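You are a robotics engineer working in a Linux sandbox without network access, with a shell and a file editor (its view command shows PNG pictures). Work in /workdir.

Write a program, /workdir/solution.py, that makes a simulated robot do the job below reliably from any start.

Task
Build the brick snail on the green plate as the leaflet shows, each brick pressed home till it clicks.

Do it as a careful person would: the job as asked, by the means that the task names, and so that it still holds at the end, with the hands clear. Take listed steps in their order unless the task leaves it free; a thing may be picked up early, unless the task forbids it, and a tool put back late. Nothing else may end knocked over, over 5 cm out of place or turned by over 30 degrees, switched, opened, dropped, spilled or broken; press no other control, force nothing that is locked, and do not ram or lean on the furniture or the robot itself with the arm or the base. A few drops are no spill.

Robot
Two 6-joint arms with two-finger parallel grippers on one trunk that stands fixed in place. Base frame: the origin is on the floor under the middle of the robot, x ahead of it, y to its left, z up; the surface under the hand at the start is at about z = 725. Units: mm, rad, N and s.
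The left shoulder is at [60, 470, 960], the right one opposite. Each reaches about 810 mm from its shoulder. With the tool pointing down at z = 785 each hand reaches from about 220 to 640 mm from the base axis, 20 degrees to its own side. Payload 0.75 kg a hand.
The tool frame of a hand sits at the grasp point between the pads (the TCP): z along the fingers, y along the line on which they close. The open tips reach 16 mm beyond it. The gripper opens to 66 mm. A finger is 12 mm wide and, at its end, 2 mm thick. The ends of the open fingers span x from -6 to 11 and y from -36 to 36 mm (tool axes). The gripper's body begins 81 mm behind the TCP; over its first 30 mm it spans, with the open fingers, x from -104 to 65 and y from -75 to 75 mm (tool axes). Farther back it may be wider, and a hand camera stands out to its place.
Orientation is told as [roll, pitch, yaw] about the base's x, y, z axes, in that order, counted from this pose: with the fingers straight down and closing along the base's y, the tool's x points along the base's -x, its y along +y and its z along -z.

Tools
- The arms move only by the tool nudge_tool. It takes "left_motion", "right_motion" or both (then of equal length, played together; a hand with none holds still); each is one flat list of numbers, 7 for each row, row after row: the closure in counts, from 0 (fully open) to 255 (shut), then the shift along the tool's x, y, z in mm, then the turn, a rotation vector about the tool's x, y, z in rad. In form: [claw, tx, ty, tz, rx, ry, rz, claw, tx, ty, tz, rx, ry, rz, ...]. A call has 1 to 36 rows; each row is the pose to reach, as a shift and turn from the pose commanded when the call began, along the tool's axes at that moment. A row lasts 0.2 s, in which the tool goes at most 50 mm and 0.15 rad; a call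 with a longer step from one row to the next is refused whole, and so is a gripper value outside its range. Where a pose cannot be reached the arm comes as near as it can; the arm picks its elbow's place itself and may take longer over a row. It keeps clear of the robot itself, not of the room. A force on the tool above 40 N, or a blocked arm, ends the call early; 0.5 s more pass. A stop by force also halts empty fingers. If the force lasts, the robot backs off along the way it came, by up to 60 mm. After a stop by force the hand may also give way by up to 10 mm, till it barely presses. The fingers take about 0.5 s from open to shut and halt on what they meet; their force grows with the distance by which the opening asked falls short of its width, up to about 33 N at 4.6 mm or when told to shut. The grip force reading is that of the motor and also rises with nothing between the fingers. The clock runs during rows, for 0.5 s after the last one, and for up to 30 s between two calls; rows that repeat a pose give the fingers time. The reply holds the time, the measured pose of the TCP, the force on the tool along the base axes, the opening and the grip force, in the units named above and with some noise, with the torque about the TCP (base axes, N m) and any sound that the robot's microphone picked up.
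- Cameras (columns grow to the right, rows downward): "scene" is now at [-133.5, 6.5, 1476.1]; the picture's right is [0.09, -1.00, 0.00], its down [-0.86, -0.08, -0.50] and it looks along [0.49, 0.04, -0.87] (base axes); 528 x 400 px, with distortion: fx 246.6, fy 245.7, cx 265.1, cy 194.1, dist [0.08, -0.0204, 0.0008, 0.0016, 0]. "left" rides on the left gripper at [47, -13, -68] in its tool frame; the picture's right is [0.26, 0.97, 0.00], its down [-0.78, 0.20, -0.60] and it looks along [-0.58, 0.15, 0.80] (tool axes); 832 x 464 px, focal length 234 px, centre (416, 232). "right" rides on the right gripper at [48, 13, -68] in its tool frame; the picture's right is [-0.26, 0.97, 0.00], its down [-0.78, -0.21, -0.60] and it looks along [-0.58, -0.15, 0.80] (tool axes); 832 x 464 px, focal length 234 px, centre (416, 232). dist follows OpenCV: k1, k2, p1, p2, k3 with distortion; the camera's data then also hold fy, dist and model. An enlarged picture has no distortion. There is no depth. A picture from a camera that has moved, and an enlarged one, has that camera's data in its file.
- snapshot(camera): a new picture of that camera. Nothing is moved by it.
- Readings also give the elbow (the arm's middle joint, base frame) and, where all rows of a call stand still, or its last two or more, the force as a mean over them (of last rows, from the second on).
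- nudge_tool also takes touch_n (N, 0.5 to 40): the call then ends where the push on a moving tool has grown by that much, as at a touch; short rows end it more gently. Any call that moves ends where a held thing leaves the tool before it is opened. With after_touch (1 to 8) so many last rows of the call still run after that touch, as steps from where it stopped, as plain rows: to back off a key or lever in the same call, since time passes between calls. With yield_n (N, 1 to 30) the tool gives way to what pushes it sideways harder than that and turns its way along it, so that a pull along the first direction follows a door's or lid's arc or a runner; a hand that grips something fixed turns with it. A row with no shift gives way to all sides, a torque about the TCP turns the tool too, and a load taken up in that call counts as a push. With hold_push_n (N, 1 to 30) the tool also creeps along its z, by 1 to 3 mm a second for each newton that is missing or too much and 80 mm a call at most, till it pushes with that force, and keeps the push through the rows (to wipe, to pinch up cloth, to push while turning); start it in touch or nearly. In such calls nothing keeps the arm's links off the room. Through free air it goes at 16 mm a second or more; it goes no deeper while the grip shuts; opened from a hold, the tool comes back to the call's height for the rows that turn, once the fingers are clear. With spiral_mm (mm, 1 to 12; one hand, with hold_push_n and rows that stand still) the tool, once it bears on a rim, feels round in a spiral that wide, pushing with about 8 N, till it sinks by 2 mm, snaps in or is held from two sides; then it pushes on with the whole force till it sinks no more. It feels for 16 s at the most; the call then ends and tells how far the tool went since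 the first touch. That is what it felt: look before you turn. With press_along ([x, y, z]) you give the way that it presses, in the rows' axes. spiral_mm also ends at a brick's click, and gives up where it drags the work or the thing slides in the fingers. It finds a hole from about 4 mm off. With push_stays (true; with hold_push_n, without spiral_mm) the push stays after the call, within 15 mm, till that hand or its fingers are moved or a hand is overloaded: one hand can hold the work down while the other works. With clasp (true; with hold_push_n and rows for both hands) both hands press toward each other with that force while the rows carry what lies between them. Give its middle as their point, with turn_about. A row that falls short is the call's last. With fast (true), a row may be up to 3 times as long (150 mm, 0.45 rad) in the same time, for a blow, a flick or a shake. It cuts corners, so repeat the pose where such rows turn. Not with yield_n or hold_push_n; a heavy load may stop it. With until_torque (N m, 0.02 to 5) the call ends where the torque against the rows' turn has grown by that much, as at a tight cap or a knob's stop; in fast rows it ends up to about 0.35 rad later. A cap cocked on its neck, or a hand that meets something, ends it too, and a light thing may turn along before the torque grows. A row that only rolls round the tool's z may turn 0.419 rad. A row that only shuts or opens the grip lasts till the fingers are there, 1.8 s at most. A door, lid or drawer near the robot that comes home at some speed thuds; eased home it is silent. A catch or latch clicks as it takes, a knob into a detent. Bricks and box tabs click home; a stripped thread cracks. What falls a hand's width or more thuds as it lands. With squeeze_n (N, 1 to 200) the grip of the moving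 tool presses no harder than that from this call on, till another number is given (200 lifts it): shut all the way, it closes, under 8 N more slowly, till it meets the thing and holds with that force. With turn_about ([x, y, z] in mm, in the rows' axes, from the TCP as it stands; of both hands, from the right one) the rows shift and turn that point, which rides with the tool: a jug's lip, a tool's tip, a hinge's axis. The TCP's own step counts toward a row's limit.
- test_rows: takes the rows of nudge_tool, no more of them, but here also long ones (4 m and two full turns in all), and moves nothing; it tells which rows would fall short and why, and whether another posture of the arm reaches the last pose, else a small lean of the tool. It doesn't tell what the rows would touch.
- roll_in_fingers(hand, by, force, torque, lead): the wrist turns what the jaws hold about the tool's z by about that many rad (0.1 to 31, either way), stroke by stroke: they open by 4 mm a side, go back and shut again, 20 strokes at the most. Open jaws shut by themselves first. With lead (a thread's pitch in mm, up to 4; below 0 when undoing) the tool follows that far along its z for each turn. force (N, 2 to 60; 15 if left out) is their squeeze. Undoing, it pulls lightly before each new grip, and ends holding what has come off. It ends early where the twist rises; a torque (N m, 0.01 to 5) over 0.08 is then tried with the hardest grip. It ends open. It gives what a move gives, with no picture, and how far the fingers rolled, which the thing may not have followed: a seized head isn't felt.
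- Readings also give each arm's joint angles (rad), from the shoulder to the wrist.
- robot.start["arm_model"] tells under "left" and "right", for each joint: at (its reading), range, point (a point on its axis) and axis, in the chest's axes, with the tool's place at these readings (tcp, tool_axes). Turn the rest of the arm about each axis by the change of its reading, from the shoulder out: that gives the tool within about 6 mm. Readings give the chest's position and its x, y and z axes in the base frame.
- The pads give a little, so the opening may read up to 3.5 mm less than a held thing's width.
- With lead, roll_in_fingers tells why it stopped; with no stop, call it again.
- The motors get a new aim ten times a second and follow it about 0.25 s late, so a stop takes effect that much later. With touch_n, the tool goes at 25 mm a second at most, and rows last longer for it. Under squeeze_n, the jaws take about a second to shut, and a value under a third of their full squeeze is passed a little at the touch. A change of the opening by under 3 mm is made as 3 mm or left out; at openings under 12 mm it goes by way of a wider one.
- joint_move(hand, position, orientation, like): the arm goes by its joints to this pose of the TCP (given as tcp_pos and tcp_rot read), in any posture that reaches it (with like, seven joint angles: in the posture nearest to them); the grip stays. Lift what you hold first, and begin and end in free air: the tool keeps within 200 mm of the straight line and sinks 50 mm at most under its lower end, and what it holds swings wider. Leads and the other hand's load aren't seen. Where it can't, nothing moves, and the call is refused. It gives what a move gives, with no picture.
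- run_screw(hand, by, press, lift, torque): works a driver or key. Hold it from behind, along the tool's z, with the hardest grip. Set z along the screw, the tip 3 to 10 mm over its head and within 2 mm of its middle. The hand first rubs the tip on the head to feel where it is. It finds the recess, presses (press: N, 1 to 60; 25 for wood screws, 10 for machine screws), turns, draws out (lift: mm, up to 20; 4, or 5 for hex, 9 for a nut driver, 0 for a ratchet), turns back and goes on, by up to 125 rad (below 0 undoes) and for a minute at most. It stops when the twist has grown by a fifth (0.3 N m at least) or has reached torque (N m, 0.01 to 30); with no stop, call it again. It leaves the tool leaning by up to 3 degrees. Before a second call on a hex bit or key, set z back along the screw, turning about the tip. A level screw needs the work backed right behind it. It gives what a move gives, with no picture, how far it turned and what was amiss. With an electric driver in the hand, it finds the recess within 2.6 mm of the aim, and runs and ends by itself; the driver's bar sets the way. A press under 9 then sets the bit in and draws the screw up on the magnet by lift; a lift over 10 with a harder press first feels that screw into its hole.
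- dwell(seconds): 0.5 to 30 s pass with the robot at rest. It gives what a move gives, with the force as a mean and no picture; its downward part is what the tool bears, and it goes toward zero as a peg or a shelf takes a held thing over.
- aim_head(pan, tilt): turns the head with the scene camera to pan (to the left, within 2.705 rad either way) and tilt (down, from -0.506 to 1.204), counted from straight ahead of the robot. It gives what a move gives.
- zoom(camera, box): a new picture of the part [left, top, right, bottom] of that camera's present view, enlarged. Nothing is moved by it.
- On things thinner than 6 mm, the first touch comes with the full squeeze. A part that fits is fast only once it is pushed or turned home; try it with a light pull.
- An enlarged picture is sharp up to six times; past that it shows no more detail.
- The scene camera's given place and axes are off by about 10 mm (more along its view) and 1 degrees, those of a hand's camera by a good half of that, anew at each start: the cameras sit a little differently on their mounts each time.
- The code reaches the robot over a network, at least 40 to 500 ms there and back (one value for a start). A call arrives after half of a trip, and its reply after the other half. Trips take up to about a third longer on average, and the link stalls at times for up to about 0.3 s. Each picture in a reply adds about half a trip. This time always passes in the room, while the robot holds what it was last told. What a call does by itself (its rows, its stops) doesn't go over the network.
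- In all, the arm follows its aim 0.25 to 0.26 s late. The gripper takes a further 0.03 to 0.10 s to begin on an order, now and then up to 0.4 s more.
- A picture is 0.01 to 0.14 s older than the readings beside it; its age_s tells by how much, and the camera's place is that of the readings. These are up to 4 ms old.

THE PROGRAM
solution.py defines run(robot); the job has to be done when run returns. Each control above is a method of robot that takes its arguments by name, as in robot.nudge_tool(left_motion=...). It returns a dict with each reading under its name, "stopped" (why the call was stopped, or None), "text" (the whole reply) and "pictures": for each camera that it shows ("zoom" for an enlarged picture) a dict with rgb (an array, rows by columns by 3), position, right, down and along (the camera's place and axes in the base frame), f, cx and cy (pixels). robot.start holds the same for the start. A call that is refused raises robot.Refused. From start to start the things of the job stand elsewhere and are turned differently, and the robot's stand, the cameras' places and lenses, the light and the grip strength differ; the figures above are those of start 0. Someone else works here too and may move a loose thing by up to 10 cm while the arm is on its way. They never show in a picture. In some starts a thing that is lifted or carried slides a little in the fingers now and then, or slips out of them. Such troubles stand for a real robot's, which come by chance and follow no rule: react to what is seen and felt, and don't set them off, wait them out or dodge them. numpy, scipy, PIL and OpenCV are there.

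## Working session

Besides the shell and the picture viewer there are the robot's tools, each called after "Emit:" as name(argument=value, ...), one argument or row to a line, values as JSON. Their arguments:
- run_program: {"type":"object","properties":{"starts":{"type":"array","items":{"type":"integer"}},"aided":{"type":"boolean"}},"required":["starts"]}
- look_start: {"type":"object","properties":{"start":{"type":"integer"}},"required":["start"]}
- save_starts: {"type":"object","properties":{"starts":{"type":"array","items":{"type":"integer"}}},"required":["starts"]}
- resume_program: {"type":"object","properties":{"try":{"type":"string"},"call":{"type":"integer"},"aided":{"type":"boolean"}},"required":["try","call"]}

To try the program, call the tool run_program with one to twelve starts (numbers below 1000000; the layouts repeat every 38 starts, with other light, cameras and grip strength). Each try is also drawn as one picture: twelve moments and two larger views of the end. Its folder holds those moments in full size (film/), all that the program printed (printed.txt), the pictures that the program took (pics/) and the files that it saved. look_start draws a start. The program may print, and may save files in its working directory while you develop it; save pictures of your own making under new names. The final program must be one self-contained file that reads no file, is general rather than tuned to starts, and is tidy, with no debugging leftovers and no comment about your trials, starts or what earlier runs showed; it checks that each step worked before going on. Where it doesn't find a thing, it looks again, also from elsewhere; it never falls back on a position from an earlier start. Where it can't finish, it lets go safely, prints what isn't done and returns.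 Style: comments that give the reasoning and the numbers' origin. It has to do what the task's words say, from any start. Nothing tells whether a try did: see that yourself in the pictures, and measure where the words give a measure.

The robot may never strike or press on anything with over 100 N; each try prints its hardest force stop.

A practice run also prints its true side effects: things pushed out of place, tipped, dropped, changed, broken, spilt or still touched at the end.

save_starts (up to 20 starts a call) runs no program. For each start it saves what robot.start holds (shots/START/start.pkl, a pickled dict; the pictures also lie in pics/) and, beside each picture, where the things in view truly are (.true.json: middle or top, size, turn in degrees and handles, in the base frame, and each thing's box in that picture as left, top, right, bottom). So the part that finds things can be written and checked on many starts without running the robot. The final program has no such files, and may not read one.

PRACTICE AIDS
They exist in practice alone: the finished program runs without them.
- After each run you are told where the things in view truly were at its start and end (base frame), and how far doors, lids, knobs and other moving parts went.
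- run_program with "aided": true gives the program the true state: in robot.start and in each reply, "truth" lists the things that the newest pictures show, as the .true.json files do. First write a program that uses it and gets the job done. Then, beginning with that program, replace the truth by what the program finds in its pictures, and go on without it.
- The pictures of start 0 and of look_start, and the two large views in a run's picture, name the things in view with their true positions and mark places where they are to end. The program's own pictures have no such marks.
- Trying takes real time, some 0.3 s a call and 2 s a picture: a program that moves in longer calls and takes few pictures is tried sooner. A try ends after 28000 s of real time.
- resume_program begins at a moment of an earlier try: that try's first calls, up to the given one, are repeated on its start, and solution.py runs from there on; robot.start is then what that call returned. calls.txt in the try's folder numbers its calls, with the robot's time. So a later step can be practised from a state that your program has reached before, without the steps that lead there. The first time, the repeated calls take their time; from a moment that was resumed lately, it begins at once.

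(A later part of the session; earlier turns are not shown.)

```bash
cd /workdir && wc -l src/*.py dev/harness.py && cat src/a_geometry.py
```

```text
  237 src/a_geometry.py
  318 src/b_vision.py
  215 src/c_arm.py
  543 src/d_builder.py
   73 dev/harness.py
 1386 total
"""Build the brick snail of the leaflet on the green plate.

The scene camera finds the plate, the trays and the loose bricks. Each brick is then fetched and set under the eye
of the hand's own camera: models of the held brick and of the snail so far are fitted to the same picture, which
gives their offset to about 0.1 mm whatever the arm's readings are worth. Poses are 4x4 matrices; mm, rad and N.
"""
from collections import namedtuple
from itertools import product

import cv2
import numpy as np
from scipy.optimize import least_squares
from scipy.spatial import ConvexHull
from scipy.spatial.transform import Rotation

cv2.setNumThreads(1)

# The bricks are the usual toy bricks at twice the size. GAP is the play that each side leaves to its neighbour.
PITCH, BRICK_H, PLATE_H, GAP = 16.0, 19.2, 6.4, 0.2
STUD_H, STUD_R, STUD_HOLE, SLOPE_LIP, ROUND_R = 4.2, 4.7, 2.9, 7.2, 7.7
TABLE, TRAY_FLOOR, TRAY_RIM = 725.0, 730.0, 739.0
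TIP = 16.0                                   # the fingertips lie this far beyond the TCP

# The leaflet's steps 2 to 8: shape, colour and seats as (x, y, layer, turn). x runs from the middle of the
# 10 x 6 plate toward the snail's head. The order within a step is free.
STEPS = [('long', 'yellow', [(-32, 0, 0, 0), (32, 0, 0, 0)]),
         ('long', 'red', [(-16, 0, 1, 0)]),
         ('slope', 'orange', [(-32, 0, 2, np.pi), (0, 0, 2, 0)]),
         ('tile', 'red', [(-16, 0, 3, 0)]),
         ('square', 'yellow', [(48, 0, 1, 0)]),
         ('square', 'yellow', [(48, 0, 2, 0)]),
         ('round', 'black', [(56, -8, 3, 0), (56, 8, 3, 0)])]


class Trouble(Exception):
    """A step didn't work; the caller clears up, looks again and has another go."""


# ---------------------------------------------------------------- geometry

FINGERS_DOWN = np.diag([-1.0, 1, -1])
UP = np.array([0, 0, 1.0])


def frame(R=np.eye(3), p=(0, 0, 0)):
    T = np.eye(4)
    T[:3, :3], T[:3, 3] = R, p
    return T


def inv(T):
    return frame(T[:3, :3].T, -T[:3, :3].T @ T[:3, 3])


def rot(w):
    return cv2.Rodrigues(np.array(w, float))[0]


def rotvec(R):
    return Rotation.from_matrix(R).as_rotvec()


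def at(x=0, y=0, z=0, yaw=0):
    return frame(rot([0, 0, yaw]), (x, y, z))


def twist(x):
    return frame(rot(x[3:]), x[:3])


def untwist(T):
    return np.r_[T[:3, 3], rotvec(T[:3, :3])]


def apply(T, P):
    return np.asarray(P, float) @ T[:3, :3].T + T[:3, 3]


def raised(T, h):
    return at(z=h) @ T


def wrap(a):
    return (a + np.pi) % (2 * np.pi) - np.pi


def bearing(v):
    return np.arctan2(v[1], v[0])


def level(T, z):
    """The pose T laid flat at the height z."""
    return at(T[0, 3], T[1, 3], z, bearing(T[:, 0]))


def pointing_down(p, yaw):
    return frame(rot([0, 0, yaw]) @ FINGERS_DOWN, p)


def lean_and_yaw(T):
    """A tool's orientation as a lean (a level rotation vector) after a turn about the vertical."""
    axis = np.array([T[1, 2], -T[0, 2], 0.0])
    size = np.linalg.norm(axis)
    lean = axis * np.arctan2(size, -T[2, 2]) / max(size, 1e-9)
    return lean, bearing((rot(-lean) @ T[:3, :3] @ FINGERS_DOWN)[:, 0])


def outside(box, half, P):
    """How far the points P lie outside a rectangle, seen from above; below zero inside it."""
    d = np.abs(apply(inv(box), P)[..., :2]) - half
    return np.linalg.norm(np.maximum(d, 0), axis=-1) + np.minimum(d.max(-1), 0)


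# ---------------------------------------------------------------- models of the things

def circle(r, z, n, centre=(0, 0)):
    """Points, tangents and outward normals of a level circle."""
    a = (np.arange(n) + 0.5) * 2 * np.pi / n
    out = np.c_[np.cos(a), np.sin(a), np.zeros(n)]
    return out * r + [*centre, z], np.cross(UP, out), out


class Shape:
    """A convex body with studs, and points along the edges that a camera can see of it."""

    def __init__(self, corners, studs=(), step=1.5, ring=16, radius=None):
        self.corners, self.studs, self.radius = np.array(corners, float), np.reshape(studs, (-1, 2)), radius
        self.half, self.top = self.corners[:, :2].max(0), self.corners[:, 2].max()
        self.planes = np.unique(ConvexHull(self.corners).equations.round(5) + 0.0, axis=0)
        rows = []

        def add(points, tangent, face1, face2, on_stud=0):
            columns = [np.broadcast_to(v, points.shape) for v in (points, tangent, face1, face2)]
            rows.append(np.c_[np.hstack(columns), np.full(len(points), on_stud)])

        if radius:
            add(*circle(radius, self.top, 40), UP)
            add(*circle(radius, 0, 40), -UP)
        else:
            on = np.abs(self.corners @ self.planes[:, :3].T + self.planes[:, 3]) < 0.01
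            for i, j in zip(*np.triu_indices(len(self.planes), 1)):
                ends = self.corners[on[:, i] & on[:, j]]
                if len(ends) == 2:
                    d = ends[1] - ends[0]
                    n = max(2, int(np.linalg.norm(d) / step))
                    add(ends[0] + np.outer((np.arange(n) + 0.5) / n, d), d / np.linalg.norm(d),
                        self.planes[i, :3], self.planes[j, :3])
        for centre in self.studs:
            for r, n in ((STUD_R, ring), (STUD_HOLE, ring * 3 // 4)):
                add(*circle(r, self.top + STUD_H, n, centre)[:2], UP, UP, 1)
        self.rows = np.vstack(rows)

    def edges(self, eye):
        """Rows of (point, tangent, 1 if on a stud) that face the eye."""
        sight = eye - self.rows[:, :3]
        sight /= np.linalg.norm(sight, axis=1)[:, None]
        facing = np.maximum((sight * self.rows[:, 6:9]).sum(1), (sight * self.rows[:, 9:12]).sum(1)) > 0.03
        e = self.rows[facing][:, [0, 1, 2, 3, 4, 5, 12]]
        if self.radius and np.hypot(*eye[:2]) > 1.5 * self.radius:
            for side in (1, -1):                          # the two lines where the sight grazes a cylinder
                a = bearing(eye) + side * np.arccos(self.radius / np.hypot(*eye[:2]))
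                e = np.r_[e, [[self.radius * np.cos(a), self.radius * np.sin(a), z, 0, 0, 1, 0]
                              for z in np.arange(1, self.top, 1.5)]]
        if len(self.studs):                               # studs hide bits of the top's far edges
            rim = np.flatnonzero((e[:, 6] == 0) & (e[:, 2] > self.top - 0.1))
            ray = (eye - e[rim, :3]) / (eye[2] - e[rim, 2:3])
            gaps = [np.linalg.norm((e[rim, :3] + ray * h)[:, None, :2] - self.studs, axis=2).min(1)
                    for h in (0.6 * STUD_H, STUD_H)]
            e = np.delete(e, rim[np.minimum(*gaps) < STUD_R + 0.3], axis=0)
        return e

    def hides(self, eye, P, grow):
        """Which of the points P lie in or behind the body, grown by so many mm."""
        normal, offset = self.planes[:, :3], self.planes[:, 3] - grow
        a, b = P @ normal.T + offset, eye @ normal.T + offset
        with np.errstate(divide='ignore', invalid='ignore'):
            t = a / (a - b)
        enter = np.where((a > 0) & (b <= 0), t, 0).max(1)
        leave = np.where((a <= 0) & (b > 0), t, 1).min(1)
        return (enter < leave - 1e-4) & ~((a > 0) & (b > 0)).any(1)


def block(nx, ny, height, studs=True, **detail):
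    x, y = nx * PITCH / 2 - GAP, ny * PITCH / 2 - GAP
    grid = [((i - (nx - 1) / 2) * PITCH, (j - (ny - 1) / 2) * PITCH) for i in range(nx) for j in range(ny)]
    return Shape(list(product((-x, x), (-y, y), (0, height))), grid if studs else (), **detail)


def slope_brick():
    e = PITCH - GAP
    side = [(-e, 0), (e, 0), (e, SLOPE_LIP), (0, BRICK_H), (-e, BRICK_H)]
    return Shape([(x, y, z) for x, z in side for y in (-e, e)], [(-8, -8), (-8, 8)])


# A shape's frame sits in the middle of its underside. The slope falls toward its +x.
SHAPES = dict(plate=block(10, 6, PLATE_H, step=2.5, ring=12), long=block(4, 2, BRICK_H), square=block(2, 2, BRICK_H),
              tile=block(2, 2, PLATE_H, studs=False), slope=slope_brick(),
              round=Shape(np.r_[circle(ROUND_R, 0, 16)[0], circle(ROUND_R, BRICK_H - GAP, 16)[0]], [(0, 0)], radius=ROUND_R))
TURN_OF_SYMMETRY = dict(long=np.pi, square=np.pi / 2, tile=np.pi / 2, slope=2 * np.pi, round=np.pi / 8)
KINDS_OF = dict(yellow=('long', 'square'), red=('long', 'tile'), orange=('slope',), black=('round',))


def alone(kind):
    return [(SHAPES[kind], np.eye(4))]


def seat_pose(seat):
    x, y, layer, turn = seat
    return at(x, y, PLATE_H + layer * BRICK_H, turn)


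class FingerOutline:
    """The three edges of a finger that its hand's camera sees against the table (tool axes, pad at y = 0)."""

    def __init__(self, side):
        line = np.array([(11, 15.1, -14), (4.8, 1.5, TIP), (4.8, 0, TIP), (-4.8, 0, TIP), (-15.7, 3.1, -14)])
        line, rows = line * [1, side, 1], []
        for a, b, first, last, n in ((0, 1, 0.3, 0.97, 24), (2, 3, 0.08, 0.92, 16), (3, 4, 0.03, 1, 24)):
            d = line[b] - line[a]
            rows += [[*(line[a] + t * d), *(d / np.linalg.norm(d)), 0] for t in np.linspace(first, last, n)]
        self.rows = np.array(rows)

    def edges(self, eye):
        return self.rows

    def hides(self, eye, P, grow):
        return np.zeros(len(P), bool)


def finger_bulk(side):
    tip = [(x, y, TIP) for x in (-4.8, 4.8) for y in (0, 1.5)]
    root = [(-26, 6, -42), (26, 6, -42), (17, 28, -42), (-17, 28, -42)]
    return Shape(np.array(tip + root) * [1, side, 1])


FINGER_OUTLINE = {side: FingerOutline(side) for side in (1, -1)}
FINGER_BULK = {side: finger_bulk(side) for side in (1, -1)}
```

```bash
cd /workdir && cat src/b_vision.py
```

```text
# ---------------------------------------------------------------- fitting models to pictures

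# X is a model's pose in the camera, score the share of its visible edge that was found in the picture:
# 0.55 to 0.9 where it lies right, under 0.4 where it doesn't.
Fit = namedtuple('Fit', 'X score')
Brick = namedtuple('Brick', 'kind colour pose score')
GOOD_FIT = 0.45


class View:
    """A picture with its camera. blockers are (shape, pose in the camera, margin) of things in the way."""

    def __init__(self, picture):
        self.rgb, self.f = picture['rgb'], picture['f']
        self.centre = np.array([picture['cx'], picture['cy']]) - 0.5
        U, _, V = np.linalg.svd(np.c_[picture['right'], picture['down'], picture['along']])
        self.pose = frame(U @ V, picture['position'])
        self.size = np.array(self.rgb.shape[1::-1])
        self.tone = cv2.GaussianBlur(self.rgb.astype(np.float32), (0, 0), 0.8)
        self.blockers, self.balance = [], np.ones(3, np.float32)

    def project(self, P):
        return P[..., :2] / np.maximum(P[..., 2:], 1) * self.f + self.centre

    def free(self):
        """1 where no blocker stands in the picture."""
        mask = np.ones(self.rgb.shape[:2], np.uint8)
        for shape, X, _ in self.blockers:
            hull = cv2.convexHull(np.clip(self.project(apply(X, shape.corners)), -5000, 5000).astype(np.int32))
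            cv2.fillConvexPoly(mask, hull, 0)
            cv2.polylines(mask, [hull], True, 0, 7)
        return mask

    def tint(self, colour):
        return tint(self.tone * self.balance, colour)


def table_balance(rgb):
    """Gains that take out a camera's cast and exposure: they bring the bare table to a standard beige."""
    c = rgb.reshape(-1, 3).astype(np.float32)
    warmth = (c[:, 0] - c[:, 2]) / (c[:, 0] + 10)
    wood = c[(warmth > 0.22) & (warmth < 0.55) & (c[:, 0] > c[:, 1]) & (c[:, 0] > np.percentile(c[:, 0], 40))]
    return np.float32([200, 162, 120]) / np.median(wood, axis=0) if len(wood) else np.ones(3, np.float32)


def tint(c, colour):
    """How much each pixel of a balanced picture looks like that colour, 0 to 1.

    Glare adds white light, which leaves (g - b) / (r - b) alone when it is taken of the light, the squares of the
    values: 0.45 for yellow, 0.19 for orange, 0.02 for red. The table shares its hue with yellow, but has a
    saturation of only 0.38, and more only where it lies in deep shade."""
    r, g, b = c[..., 0], c[..., 1], c[..., 2]
    saturation, hue = (r - b) / (r + 10), (g * g - b * b) / np.maximum(r * r - b * b, 1)

    def ramp(v, low, high):
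        return np.clip((v - low) / (high - low), 0, 1)

    return {'yellow': lambda: ramp(saturation, 0.5, 0.64) * ramp(hue, 0.26, 0.34) * ramp(r, 40, 80),
            'orange': lambda: ramp(saturation, 0.45, 0.6) * ramp(hue, 0.06, 0.1) * ramp(hue, 0.32, 0.26) * ramp(r, 50, 110),
            'red': lambda: ramp(saturation, 0.25, 0.45) * ramp(hue, 0.1, 0.06) * ramp(r, 25, 50),
            'black': lambda: ramp(c.max(-1), 75, 45) * ramp(r - b, 55, 35),
            'green': lambda: ramp((g - r) / (g + 20), 0, 0.1),
            'wood': lambda: ramp(saturation, 0.26, 0.32) * ramp(saturation, 0.56, 0.5) * ramp(hue, 0.2, 0.3) * ramp(r, 60, 90),
            'pale': lambda: ramp(saturation, 0.28, 0.22) * ramp(r, 90, 110)}[colour]()


def visible(view, parts, X):
    """Rows of (point, tangent, on a stud, part's number) of the parts [(shape, pose)] that the view can see."""
    eye, rows = inv(X)[:3, 3], []
    for k, (shape, A) in enumerate(parts):
        e = shape.edges(apply(inv(A), eye))
        rows.append(np.c_[apply(A, e[:, :3]), e[:, 3:6] @ A[:3, :3].T, e[:, 6], np.full(len(e), k)])
    e = np.vstack(rows)
    P = apply(X, e[:, :3])
    uv = view.project(P)
    e = e[(P[:, 2] > 15) & (uv > 3).all(1) & (uv < view.size - 4).all(1)]
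    for k, (shape, A) in enumerate(parts if len(parts) > 1 else ()):
        e = e[(e[:, 7] == k) | ~shape.hides(apply(inv(A), eye), apply(inv(A), e[:, :3]), -0.05)]
    for shape, Y, margin in view.blockers:
        e = e[~shape.hides(inv(Y)[:3, 3], apply(inv(Y) @ X, e[:, :3]), margin)]
    return e


def probe(view, e, X, reach):
    """Across each edge point: where the picture has edges (px), how clear they are, and how the pose moves the point."""
    P = apply(X, e[:, :3])
    uv = view.project(P)
    along = view.project(P + 0.1 * e[:, 3:6] @ X[:3, :3].T) - uv
    along /= np.linalg.norm(along, axis=1)[:, None] + 1e-9
    across, steps = np.c_[-along[:, 1], along[:, 0]], np.arange(-reach - 2, reach + 3)
    profile = 0
    for side in (-1, 0, 1):
        grid = ((uv + side * along)[:, None] + across[:, None] * steps[:, None]).astype(np.float32)
        profile = profile + cv2.remap(view.tone, grid, None, cv2.INTER_LINEAR, borderMode=cv2.BORDER_REPLICATE) / 3
    slope = np.linalg.norm(profile[:, 2:] - profile[:, :-2], axis=2) / 2
    before, here, after = slope[:, :-2], slope[:, 1:-1], slope[:, 2:]
    where = steps[2:-2] + np.clip(0.5 * (before - after) / np.minimum(before - 2 * here + after, -1e-9), -0.5, 0.5)
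    contrast = here / (profile[:, 2:-2].mean(2) + 30)      # relative, so that edges in shade count; grain gives 0.02
    clear = np.where((here >= before) & (here > after), contrast ** 2 / (contrast ** 2 + 0.04 ** 2), 0)
    pull = (np.c_[across, -(across * P[:, :2]).sum(1) / P[:, 2]] * (view.f / P[:, 2:])) @ X[:3, :3]
    return where, clear, np.c_[pull, np.cross(e[:, :3], pull)]


def fit(view, parts, X, sigma, spreads, prior=None, studs=True):
    """Pull a model onto the picture's edges, heeding those within ever smaller spreads (mm) of its own.

    sigma tells how far the pose may leave the prior, as a shift and a turn in the model's axes."""
    prior, stiffness = X if prior is None else prior, np.diag(1 / np.square(sigma))
    for spread in spreads:
        e = visible(view, parts, X)
        e = e if studs else e[e[:, 6] == 0]
        if len(e) < 12:
            return Fit(X, 0.0)
        px = max(0.6, spread * view.f / np.median(apply(X, e[:, :3])[:, 2]))
        where, clear, J = probe(view, e, X, int(np.ceil(2.5 * px)) + 1)
        x, off = np.zeros(6), untwist(inv(prior) @ X)
        for _ in range(5):
            weight = clear * np.exp(-0.5 * ((where - (J @ x)[:, None]) / px) ** 2)
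            total = weight.sum(1)
            trusted = J.T * total / (total + 0.15) / (4 * px) ** 2    # neighbouring points err together, hence the 4
            aim = (weight * where).sum(1) / (total + 1e-9)
            x = np.linalg.solve(trusted @ J + stiffness, trusted @ aim - stiffness @ off)
        X = X @ twist(x)
    return Fit(X, float(weight.max(1).mean()))


def search(view, parts, X, reach, yaws, colour=None, blur=1.2):
    """The best places, best first, for a model that is slid (mm) and turned in its own level plane.

    The picture is laid out on the plane of the first part's top, where sliding the model only shifts its pattern."""
    top, eye = parts[0][0].top, inv(X)[:3, 3]
    radius = max(np.linalg.norm(apply(A, shape.corners)[:, :2], axis=1).max() for shape, A in parts)
    scale = float(np.clip(view.f / np.linalg.norm(eye), 0.8, 1.6 / blur))
    m = int((radius + 6 + min(25 * np.hypot(*eye[:2]) / max(eye[2] - top, 1), 60)) * scale)
    n = m + int(reach * scale)
    plane = np.array([[1 / scale, 0, -n / scale], [0, 1 / scale, -n / scale], [0, 0, top], [0, 0, 1]])
    to_picture = np.array([[view.f, 0, view.centre[0]], [0, view.f, view.centre[1]], [0, 0, 1]]) @ (X @ plane)[:3]

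    def laid_out(image, border=cv2.BORDER_CONSTANT):
        return cv2.warpPerspective(image, to_picture, (2 * n + 1,) * 2, borderMode=border,
                                   flags=cv2.INTER_LINEAR | cv2.WARP_INVERSE_MAP)

    def onto_plane(P):
        return (eye + (P - eye) * ((top - eye[2]) / (P[:, 2:] - eye[2])))[:, :2] * scale + m

    # Edges are told by twice their angle, so that it doesn't matter which side is the brighter one.
    tone = cv2.GaussianBlur(np.log(laid_out(view.tone, cv2.BORDER_REPLICATE) + 30), (0, 0), 0.6)
    free = cv2.erode(laid_out(view.free()), np.ones((3, 3), np.uint8)).astype(np.float32)
    gx, gy = (cv2.Sobel(tone, -1, *d, ksize=3, scale=1 / 8) for d in ((1, 0), (0, 1)))
    xx, yy, xy = (gx * gx).sum(2), (gy * gy).sum(2), (gx * gy).sum(2)
    field = np.dstack([xx - yy, 2 * xy]) * (free / (xx + yy + 0.04 ** 2))[..., None]
    field = cv2.GaussianBlur(field, (0, 0), 0.6 * blur * scale)
    coloured = None if colour is None else (2 * laid_out(view.tint(colour)) - 1) * free
    found = []
    for yaw in yaws:
        Z = at(yaw=yaw)
        e = visible(view, parts, X @ Z)
        if len(e) < 12:
            continue
        P = apply(Z, e[:, :3])
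        uv = onto_plane(P)
        angle = 2 * bearing((onto_plane(P + 0.1 * e[:, 3:6] @ Z[:3, :3].T) - uv).T)
        column, row = np.clip(uv.round().astype(int), 0, 2 * m).T
        pattern = np.zeros((2 * m + 1, 2 * m + 1, 2), np.float32)
        np.add.at(pattern, (row, column), -np.c_[np.cos(angle), np.sin(angle)] / len(e))
        score = cv2.matchTemplate(field, pattern, cv2.TM_CCORR)
        if colour:                                   # the colour within the outline and none in 4 mm around it
            body = np.zeros(pattern.shape[:2], np.uint8)
            cv2.fillConvexPoly(body, cv2.convexHull(onto_plane(apply(Z, parts[0][0].corners)).round().astype(np.int32)), 1)
            rim = cv2.dilate(body, np.ones((2 * int(4 * scale) + 1,) * 2, np.uint8)) - body
            contrast = (body / body.sum() - rim / max(rim.sum(), 1)).astype(np.float32)
            score += 0.25 * cv2.matchTemplate(coloured, contrast, cv2.TM_CCORR)
        _, best, _, spot = cv2.minMaxLoc(score)
        found.append(Fit(X @ at(*(np.array(spot) - (n - m)) / scale, 0, yaw), best))
    return sorted(found, key=lambda f: -f.score)


def find_mount(view, stated, width):
    """Where a hand's camera truly sits in the tool's frame, from the outlines of its two fingers."""
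    parts = [(FINGER_OUTLINE[side], at(y=side * width / 2)) for side in (1, -1)]
    tone, grey = view.tone, view.rgb.max(2).astype(np.float32)
    dark = 200 * np.clip(grey / np.percentile(grey, 75), 0.2, 0.65)     # first only black against not black
    view.tone, view.blockers = cv2.GaussianBlur(np.dstack([dark] * 3), (0, 0), 0.8), []
    rough = fit(view, parts, inv(stated), [15, 15, 15, 0.003, 0.003, 0.003], (8, 6, 4, 2, 1, 0.5, 0.3))
    view.tone = tone
    fine = fit(view, parts, rough.X, [15, 15, 15, 0.01, 0.01, 0.01], (0.4, 0.3, 0.3), prior=inv(stated))
    return inv(fine.X), fine.score


def best_of(fits):
    return max(fits, key=lambda f: f.score, default=Fit(np.eye(4), 0.0))


def find_snail(view, parts, X, reach, yaws):
    """Search for the plate with what is built on it."""
    sigma, starts = [10, 10, 10, 0.07, 0.07, 0.07], [X]
    for rough in search(view, parts, X, reach, yaws, 'green', blur=1.5)[:2]:
        starts += [rough.X, fit(view, parts, rough.X, sigma, (4, 3, 2, 1), studs=False).X]
    best = best_of(fit(view, parts, start, sigma, (2, 1.5, 1, 1, 0.5, 0.3, 0.3)) for start in starts)
    while True:                                      # the studs also match a row or two further on, only less well
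        other = best_of(fit(view, parts, best.X @ at(x * PITCH, y * PITCH), sigma, (1.5, 1, 0.5, 0.3, 0.3))
                        for x, y in ((1, 0), (-1, 0), (2, 0), (-2, 0), (0, 1), (0, -1)))
        if other.score < best.score + 0.005:
            return best
        best = other


# ---------------------------------------------------------------- finding things on the table

LARGEST_PATCH = 6000                          # mm^2: twice what a 2 x 4 brick covers in a slanting view


def disc(diameter):
    return cv2.getStructuringElement(cv2.MORPH_ELLIPSE, (diameter, diameter))


class Overhead:
    """Views laid out on a level plane at one pixel to the mm: columns along the base's x, rows along its y."""

    def __init__(self, views, low, high, z):
        self.views, self.low, self.z = views, np.array(low, float), z
        x, y = np.meshgrid(np.arange(low[0], high[0]), np.arange(low[1], high[1]))
        points = np.dstack([x, y, np.full(x.shape, z)])
        self.tone, self.seen = np.zeros(points.shape, np.float32), np.zeros(x.shape, np.uint8)
        self.source, inset = np.zeros(x.shape, int), np.zeros(x.shape)
        for k, view in enumerate(views):
            uv = view.project(apply(inv(view.pose), points)).astype(np.float32)
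            margin = np.minimum(uv, view.size - 1 - uv).min(2)
            take = margin > inset
            self.tone[take] = (cv2.remap(view.tone, uv, None, cv2.INTER_LINEAR) * view.balance)[take]
            self.seen[take] = cv2.remap(view.free(), uv, None, cv2.INTER_NEAREST)[take]
            self.source[take], inset[take] = k, margin[take]

    def mask(self, colour):
        tone = self.tone
        if colour in KINDS_OF:
            # Glare can bleach a brick to the table's beige. An island of colour in a grey tray is a brick all the
            # same, so there most of the white is taken out.
            warm = (tone[..., 0] - tone[..., 2] > 0.3 * (tone[..., 0] + 10)).astype(np.uint8)
            _, label, stats, _ = cv2.connectedComponentsWithStats(cv2.morphologyEx(warm, cv2.MORPH_OPEN, disc(7)))
            island = (stats[label, cv2.CC_STAT_AREA] < LARGEST_PATCH) & (colour != 'black')
            tone = tone - 0.6 * (island * tone.min(2))[..., None]
        return (tint(tone, colour) > 0.5).astype(np.uint8) * self.seen

    def patches(self, colour, least, most):
        """Outlines (base x, y) of the patches of a colour with an area within bounds, the largest first."""
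        mask = self.mask(colour)
        if colour != 'black':                        # glare may leave only the studs coloured
            mask = cv2.morphologyEx(mask, cv2.MORPH_CLOSE, disc(9))
        mask = cv2.morphologyEx(mask, cv2.MORPH_OPEN, disc(9))             # lines of shade are thinner
        outlines = cv2.findContours(mask, cv2.RETR_EXTERNAL, cv2.CHAIN_APPROX_NONE)[0]
        outlines = sorted((o for o in outlines if least < cv2.contourArea(o) < most), key=cv2.contourArea, reverse=True)
        return [(o[:, 0] + self.low).astype(np.float32) for o in outlines]

    def room(self, colour):
        """For each point, how far (mm) a surface of this colour stays bare around it."""
        bare = cv2.morphologyEx(self.mask(colour), cv2.MORPH_CLOSE, disc(3))
        return cv2.distanceTransform(bare, cv2.DIST_L2, 5)

    def view_of(self, p):
        column, row = np.clip(p[:2] - self.low, 0, np.array(self.seen.shape[::-1]) - 1).astype(int)
        return self.views[self.source[row, column]]


def rectangle(outline, z):
    """The pose of the smallest rectangle round an outline, its x along the longer side."""
    centre, size, angle = cv2.minAreaRect(outline)
    return at(*centre, z, np.radians(angle + 90 * (size[1] > size[0])))


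def overlap(view, kind, X, outline, z):
    """Area of intersection over area of union, of a brick's silhouette and a patch laid out at the height z."""
    eye, P = view.pose[:3, 3], apply(view.pose @ X, SHAPES[kind].corners)
    silhouette = cv2.convexHull((eye + (P - eye) * (z - eye[2]) / (P[:, 2:] - eye[2]))[:, :2].astype(np.float32))
    patch = cv2.convexHull(outline)
    both = cv2.intersectConvexConvex(silhouette, patch)[0]
    return both / (cv2.contourArea(silhouette) + cv2.contourArea(patch) - both)


def match_brick(view, kind, colour, pose, reach, yaws):
    """An upright brick of this kind near a pose: its pose in the camera and score."""
    return best_of(fit(view, alone(kind), rough.X, [8, 8, 4, 0.02, 0.02, 0.1], (1.5, 1, 0.7, 0.5, 0.3, 0.25))
                   for rough in search(view, alone(kind), inv(view.pose) @ pose, reach, yaws, colour)[:2])


def find_plate(above, parts, last):
    """The plate among the green patches, or None. Of its two ends, the head is that nearer to the last pose's."""
    found = []
    for outline in above.patches('green', 2000, 30000):
        box = rectangle(outline, TABLE)
        if last is not None and box[:3, 0] @ last[:3, 0] < 0:
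            box = box @ at(yaw=np.pi)
        view = above.view_of(box[:3, 3])
        f = find_snail(view, parts, inv(view.pose) @ box, 20 if len(parts) == 1 else 45, np.radians([-4, 0, 4]))
        found.append((f.score, view.pose @ f.X))
    score, pose = max(found, key=lambda f: f[0], default=(0, None))
    return pose if score > GOOD_FIT else None


def find_bricks(above, colours, plate):
    """The upright bricks of these colours that lie loose in the views."""
    printed = [cv2.convexHull(o) for o in above.patches('green', 500, np.inf)       # the leaflet's pictures
               if outside(plate, SHAPES['plate'].half, [*o.mean(0), TABLE]) > 30]
    found = []
    for colour in colours:
        for outline in above.patches(colour, 100, 900 if colour == 'black' else LARGEST_PATCH):
            centre = outline.mean(0)
            if any(cv2.pointPolygonTest(hull, centre.tolist(), True) > -3 for hull in printed):
                continue
            view, guesses = above.view_of(centre), []
            for kind in KINDS_OF[colour]:
                yaws = [0] if kind == 'round' else np.arange(0, TURN_OF_SYMMETRY[kind], np.pi / 24)
                f = match_brick(view, kind, colour, at(*centre, (TABLE + TRAY_FLOOR) / 2), 22, yaws)
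                if f.score > 0:
                    cover = overlap(view, kind, f.X, outline, above.z)
                    guesses.append(Brick(kind, colour, view.pose @ f.X, (f.score + cover) / 2))
            found += sorted(guesses, key=lambda b: b.score)[-1:]
    return [b._replace(pose=level(b.pose, b.pose[2, 3])) for b in found if b.score > GOOD_FIT]
```

```bash
cd /workdir && cat src/c_arm.py
```

```text
# ---------------------------------------------------------------- the arms

JOINTS = [0, 1, 3, 4, 5, 6]                  # the third of the seven readings is no joint
WRIST = 200.0                                # from the TCP back to the wrist's centre
REACH = 592.0                                # from shoulder to wrist: 606 with a straight elbow, which has no give left
OPEN = 65.8

# Friction and weight keep a joint off its command: these are reading minus command after a move up the joint's scale
# and after one down it. STIFFNESS (N mm / rad) is the torque that the readings show for each rad of that lag.
LAG = np.array([[-2, -6, -7, -5, -1, -1], [2.5, 36, 0, 0, 5, 3]]) * 1e-3
STIFFNESS = np.array([200, 235, 350, 50, 90, 15]) * 1e3
USUAL_OFFSET = np.array([0.025, 0.015, 0.025, 0.04, 0.04, 0.06])       # the tool lies 2 to 6 degrees off its readings

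Load = namedtuple('Load', 'kind colour pose')        # a held brick, with its pose in the tool's frame


class Arm:
    """One arm with its hand and camera. q is what the joints read, cmd what they are told, q + offset where they are."""

    def __init__(self, rig, name):
        self.rig, self.name, start = rig, name, rig.robot.start
        model, chest = start['arm_model'][name], frame(np.transpose(start['chest axes']), start['chest position'])
        self.zero, self.points = np.array(model['at'])[JOINTS], apply(chest, model['point'])[JOINTS]
        self.axes = np.array(model['axis'])[JOINTS] @ chest[:3, :3].T
        self.axes /= np.linalg.norm(self.axes, axis=1)[:, None]
        self.tool = chest @ frame(Rotation.from_matrix(np.transpose(model['tool_axes'])).as_matrix(), model['tcp'])
        self.shoulder = self.points[1]
        self.offset, self.sights, self.claw, self.load, self.parked = np.zeros(6), [], 0, None, False
        self.read(start)
        self.cmd, self.balance = self.q, np.ones(3, np.float32)
        self.mount = self.stated_mount = inv(self.fk(self.q)) @ View(start['pictures'][name]).pose

    def read(self, reply):
        R = Rotation.from_euler('xyz', reply[self.name + '_tcp_rot']).as_matrix() @ FINGERS_DOWN
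        self.q = self.ik(frame(R, reply[self.name + '_tcp_pos']), np.array(reply[self.name + '_joint angles'])[JOINTS])
        self.width, self.force = reply[self.name + '_gripper_width'], reply[self.name + '_wrist_force'][2]

    def chain(self, q):
        """The tool's pose and its Jacobian."""
        T, axes, points = np.eye(4), [], []
        for axis, point, angle in zip(self.axes, self.points, q - self.zero):
            axes.append(T[:3, :3] @ axis)
            points.append(apply(T, point))
            R = rot(axis * angle)
            T = T @ frame(R, point - R @ point)
        T = T @ self.tool
        return T, np.c_[np.cross(axes, T[:3, 3] - points), axes].T

    def fk(self, q):
        return self.chain(q)[0]

    def ik(self, goal, q):
        weight = np.array([1, 1, 1, WRIST, WRIST, WRIST])
        for _ in range(40):
            T, J = self.chain(q)
            error, J = weight * np.r_[goal[:3, 3] - T[:3, 3], rotvec(goal[:3, :3] @ T[:3, :3].T)], weight[:, None] * J
            if np.linalg.norm(error) < 0.005:
                break
            step = np.linalg.solve(J.T @ J + np.eye(6), J.T @ error)
            q = q + step * min(1, 0.4 / np.abs(step).max())
        return q

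    @property
    def pose(self):
        return self.fk(self.q + self.offset)

    def stretch(self, T):
        """From the shoulder to the wrist, with the tool at T."""
        return T[:3, 3] - WRIST * T[:3, 2] - self.shoulder

    def strain(self, T):
        """How awkward a pose is: 0 at ease, about 4 at the end of the reach or of the last joint's range."""
        stretch = self.stretch(T)
        reach, roll = np.linalg.norm(stretch), abs(wrap(lean_and_yaw(T)[1] - bearing(stretch)))
        if not 200 < reach < REACH or roll > 2.75:               # the last joint ends at 3.05
            return np.inf
        return (max(reach - 540, 0) / 25) ** 2 + (max(roll - 2.15, 0) / 0.3) ** 2

    def within_reach(self, T):
        """The pose T, drawn level toward the shoulder if it lies too far out."""
        stretch = self.stretch(T)
        most = np.sqrt(max((REACH + 4) ** 2 - stretch[2] ** 2, 1))
        return at(*stretch[:2] * min(most / np.linalg.norm(stretch[:2]) - 1, 0)) @ T

    def line(self, A, B, step=40.0):
        """Poses on the straight way from A to B. The hand turns the way round that the last joint's range allows."""
        (lean_a, yaw_a), (lean_b, yaw_b) = lean_and_yaw(A), lean_and_yaw(B)
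        yaw_a, yaw_b = (out + wrap(yaw - out) for yaw, out in ((yaw_a, bearing(self.stretch(A))), (yaw_b, bearing(self.stretch(B)))))
        way, turn = B[:3, 3] - A[:3, 3], np.hypot(yaw_b - yaw_a, np.linalg.norm(lean_b - lean_a))
        n = int(max(np.linalg.norm(way) / step, turn / 0.135)) + 1
        return [frame(rot(lean_a + (lean_b - lean_a) * t) @ rot([0, 0, yaw_a + (yaw_b - yaw_a) * t]) @ FINGERS_DOWN,
                      A[:3, 3] + way * t) for t in np.arange(1, n + 1) / n]

    def rows(self, origin, aims):
        return [round(float(v), 6) for T in aims for v in (self.claw, *untwist(inv(origin) @ T))]

    def play(self, aims, pressing=False):
        """Command these poses in turn. Only a press may be stopped by force."""
        origin, queue = self.fk(self.cmd), []
        for a, b in zip([origin] + aims, aims):                   # a row may go 50 mm and 0.15 rad
            d = untwist(inv(a) @ b)
            n = int(max(np.linalg.norm(d[:3]) / 48, np.linalg.norm(d[3:]) / 0.145)) + 1
            queue += [a @ twist(d * i / n) for i in range(1, n + 1)]
        self.parked = False
        while queue:
            batch, queue = queue[:21], queue[21:]                 # 21 rows stay within half a turn
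            reply = self.rig.call('nudge_tool', **{self.name + '_motion': self.rows(origin, batch)})
            if reply['stopped']:
                self.cmd = self.q
                if not pressing or 'force' not in reply['stopped']:
                    raise Trouble(reply['stopped'])
                break
            for origin in batch:
                self.cmd = self.ik(origin, self.cmd)
        if self.load and not self.holds():
            raise Trouble('the brick has left the fingers')

    def go(self, *goals, step=40.0):
        """Move through free air by way of these poses, with each joint's lag made up for."""
        path = [T for A, B in zip((self.pose,) + goals, goals) for T in self.line(A, B, step)]
        path[-1:] = self.line(([self.pose] + path)[-2], path[-1], 20.0)        # ease off, or the joints overshoot
        self.cmd = self.q - np.clip(self.q - self.cmd, LAG[0] - 0.007, LAG[1] + 0.007)   # the robot may have given way
        q, cmd, aims = self.q, self.cmd, []
        for T in path:
            wanted = self.ik(self.within_reach(T), q + self.offset) - self.offset
            moves = np.abs(wanted - q) > 0.001
            cmd = np.where(moves, wanted - np.where(wanted > q, *LAG), cmd)
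            q = np.where(moves, wanted, q)
            aims.append(self.fk(cmd))
        self.play(aims)

    def shift(self, way):
        """A short step without any turn, which the robot follows more exactly than one that turns."""
        here = self.q + self.offset
        there = self.fk(self.cmd + self.ik(at(*way) @ self.pose, here) - here)
        aim = self.fk(self.cmd)
        n = int(np.linalg.norm(way) / 4) + 1
        self.play([at(*(there[:3, 3] - aim[:3, 3]) * i / n) @ aim for i in range(1, n + 1)])

    def push(self, force, point):
        """Bring the force read on the tool to this value, pressing straight down at a point.

        A command that simply lies lower would also push sideways, as the joints aren't equally soft, and drag the
        plate. So each joint is wound up by just the torque that it has to bear."""
        T, J = self.chain(self.q + self.offset)
        lever = (J[:3].T + np.cross(J[3:].T, point - T[:3, 3]))[:, 2]
        wind = -lever * (force - self.force) / STIFFNESS
        self.play([self.fk(self.cmd + wind * t) for t in (0.5, 1)], pressing=True)

    def grip(self, opening):
        claw = int(np.clip(round(255 * (1 - opening / OPEN)), 0, 255))
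        if claw != self.claw:
            self.claw = claw
            self.play([self.fk(self.cmd)])

    def holds(self):
        return abs(self.width - 2 * SHAPES[self.load.kind].half[1] + 1) < 3.5        # the pads give about 1 mm

    def clear_of_body(self, T):
        """Whether the robot would let the tool come down to T. Its platform ends at about x = 160."""
        if T[0, 3] > 300:
            return True
        above = self.within_reach(raised(T, 90))
        rows = self.rows(self.pose, self.line(self.pose, above)[::-3][::-1] + [raised(T, -8)])
        return 'fall short' not in self.rig.call('test_rows', **{self.name + '_motion': rows})['text']

    def look(self, centre=None, radius=None):
        """The hand camera's view, enlarged round a point if one is given."""
        box = None
        if centre is not None:
            picture = self.rig.robot.start['pictures'][self.name]
            middle, p = np.array([picture['cx'], picture['cy']]), apply(inv(self.pose @ self.mount), centre)
            half = middle * min(radius * picture['f'] / p[2] / middle[1], 1)
            spot = np.clip(p[:2] / p[2] * picture['f'] + middle, half, 2 * middle - half)
            box = np.r_[spot - half, spot + half]
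        view = self.rig.picture(self.name, box)
        self.q = self.ik(view.pose @ inv(self.stated_mount), self.q)
        view.pose, view.balance = self.pose @ self.mount, self.balance
        view.blockers = [(FINGER_BULK[side], inv(self.mount) @ at(y=side * self.width / 2), 1.5) for side in (1, -1)]
        return view

    def learn(self, X):
        """Correct the offsets that tilt and lift the tool by a sight of the plate, which lies flat on the table."""
        self.sights.append((self.q, self.mount @ X))

        def errors(middle):
            offset = np.r_[self.offset[0], middle, self.offset[5]]
            plates = np.array([self.fk(q + offset) @ Y for q, Y in self.sights[-5:]])
            return np.r_[plates[:, :2, 2].ravel() / 0.005, (plates[:, 2, 3] - TABLE) / 1.5, offset / USUAL_OFFSET]

        self.offset[1:5] = least_squares(errors, self.offset[1:5], x_scale=0.02).x


class Rig:
    """The robot: keeps both arms' readings up to date and counts the clicks that it hears."""

    def __init__(self, robot):
        self.robot, self.clicks = robot, 0
        self.arms = [Arm(self, 'left'), Arm(self, 'right')]

    def call(self, control, **arguments):
        try:
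            reply = getattr(self.robot, control)(**arguments)
        except self.robot.Refused as refusal:
            raise Trouble(f'{control} was refused: {refusal}') from None
        if 'left_tcp_pos' in reply:
            for arm in self.arms:
                arm.read(reply)
        self.clicks += sum(line.count('click') for line in reply['text'].splitlines() if line.startswith('heard'))
        return reply

    def picture(self, camera, box=None):
        if box is None:
            return View(self.call('snapshot', camera=camera)['pictures'][camera])
        return View(self.call('zoom', camera=camera, box=[float(v) for v in box])['pictures']['zoom'])
```

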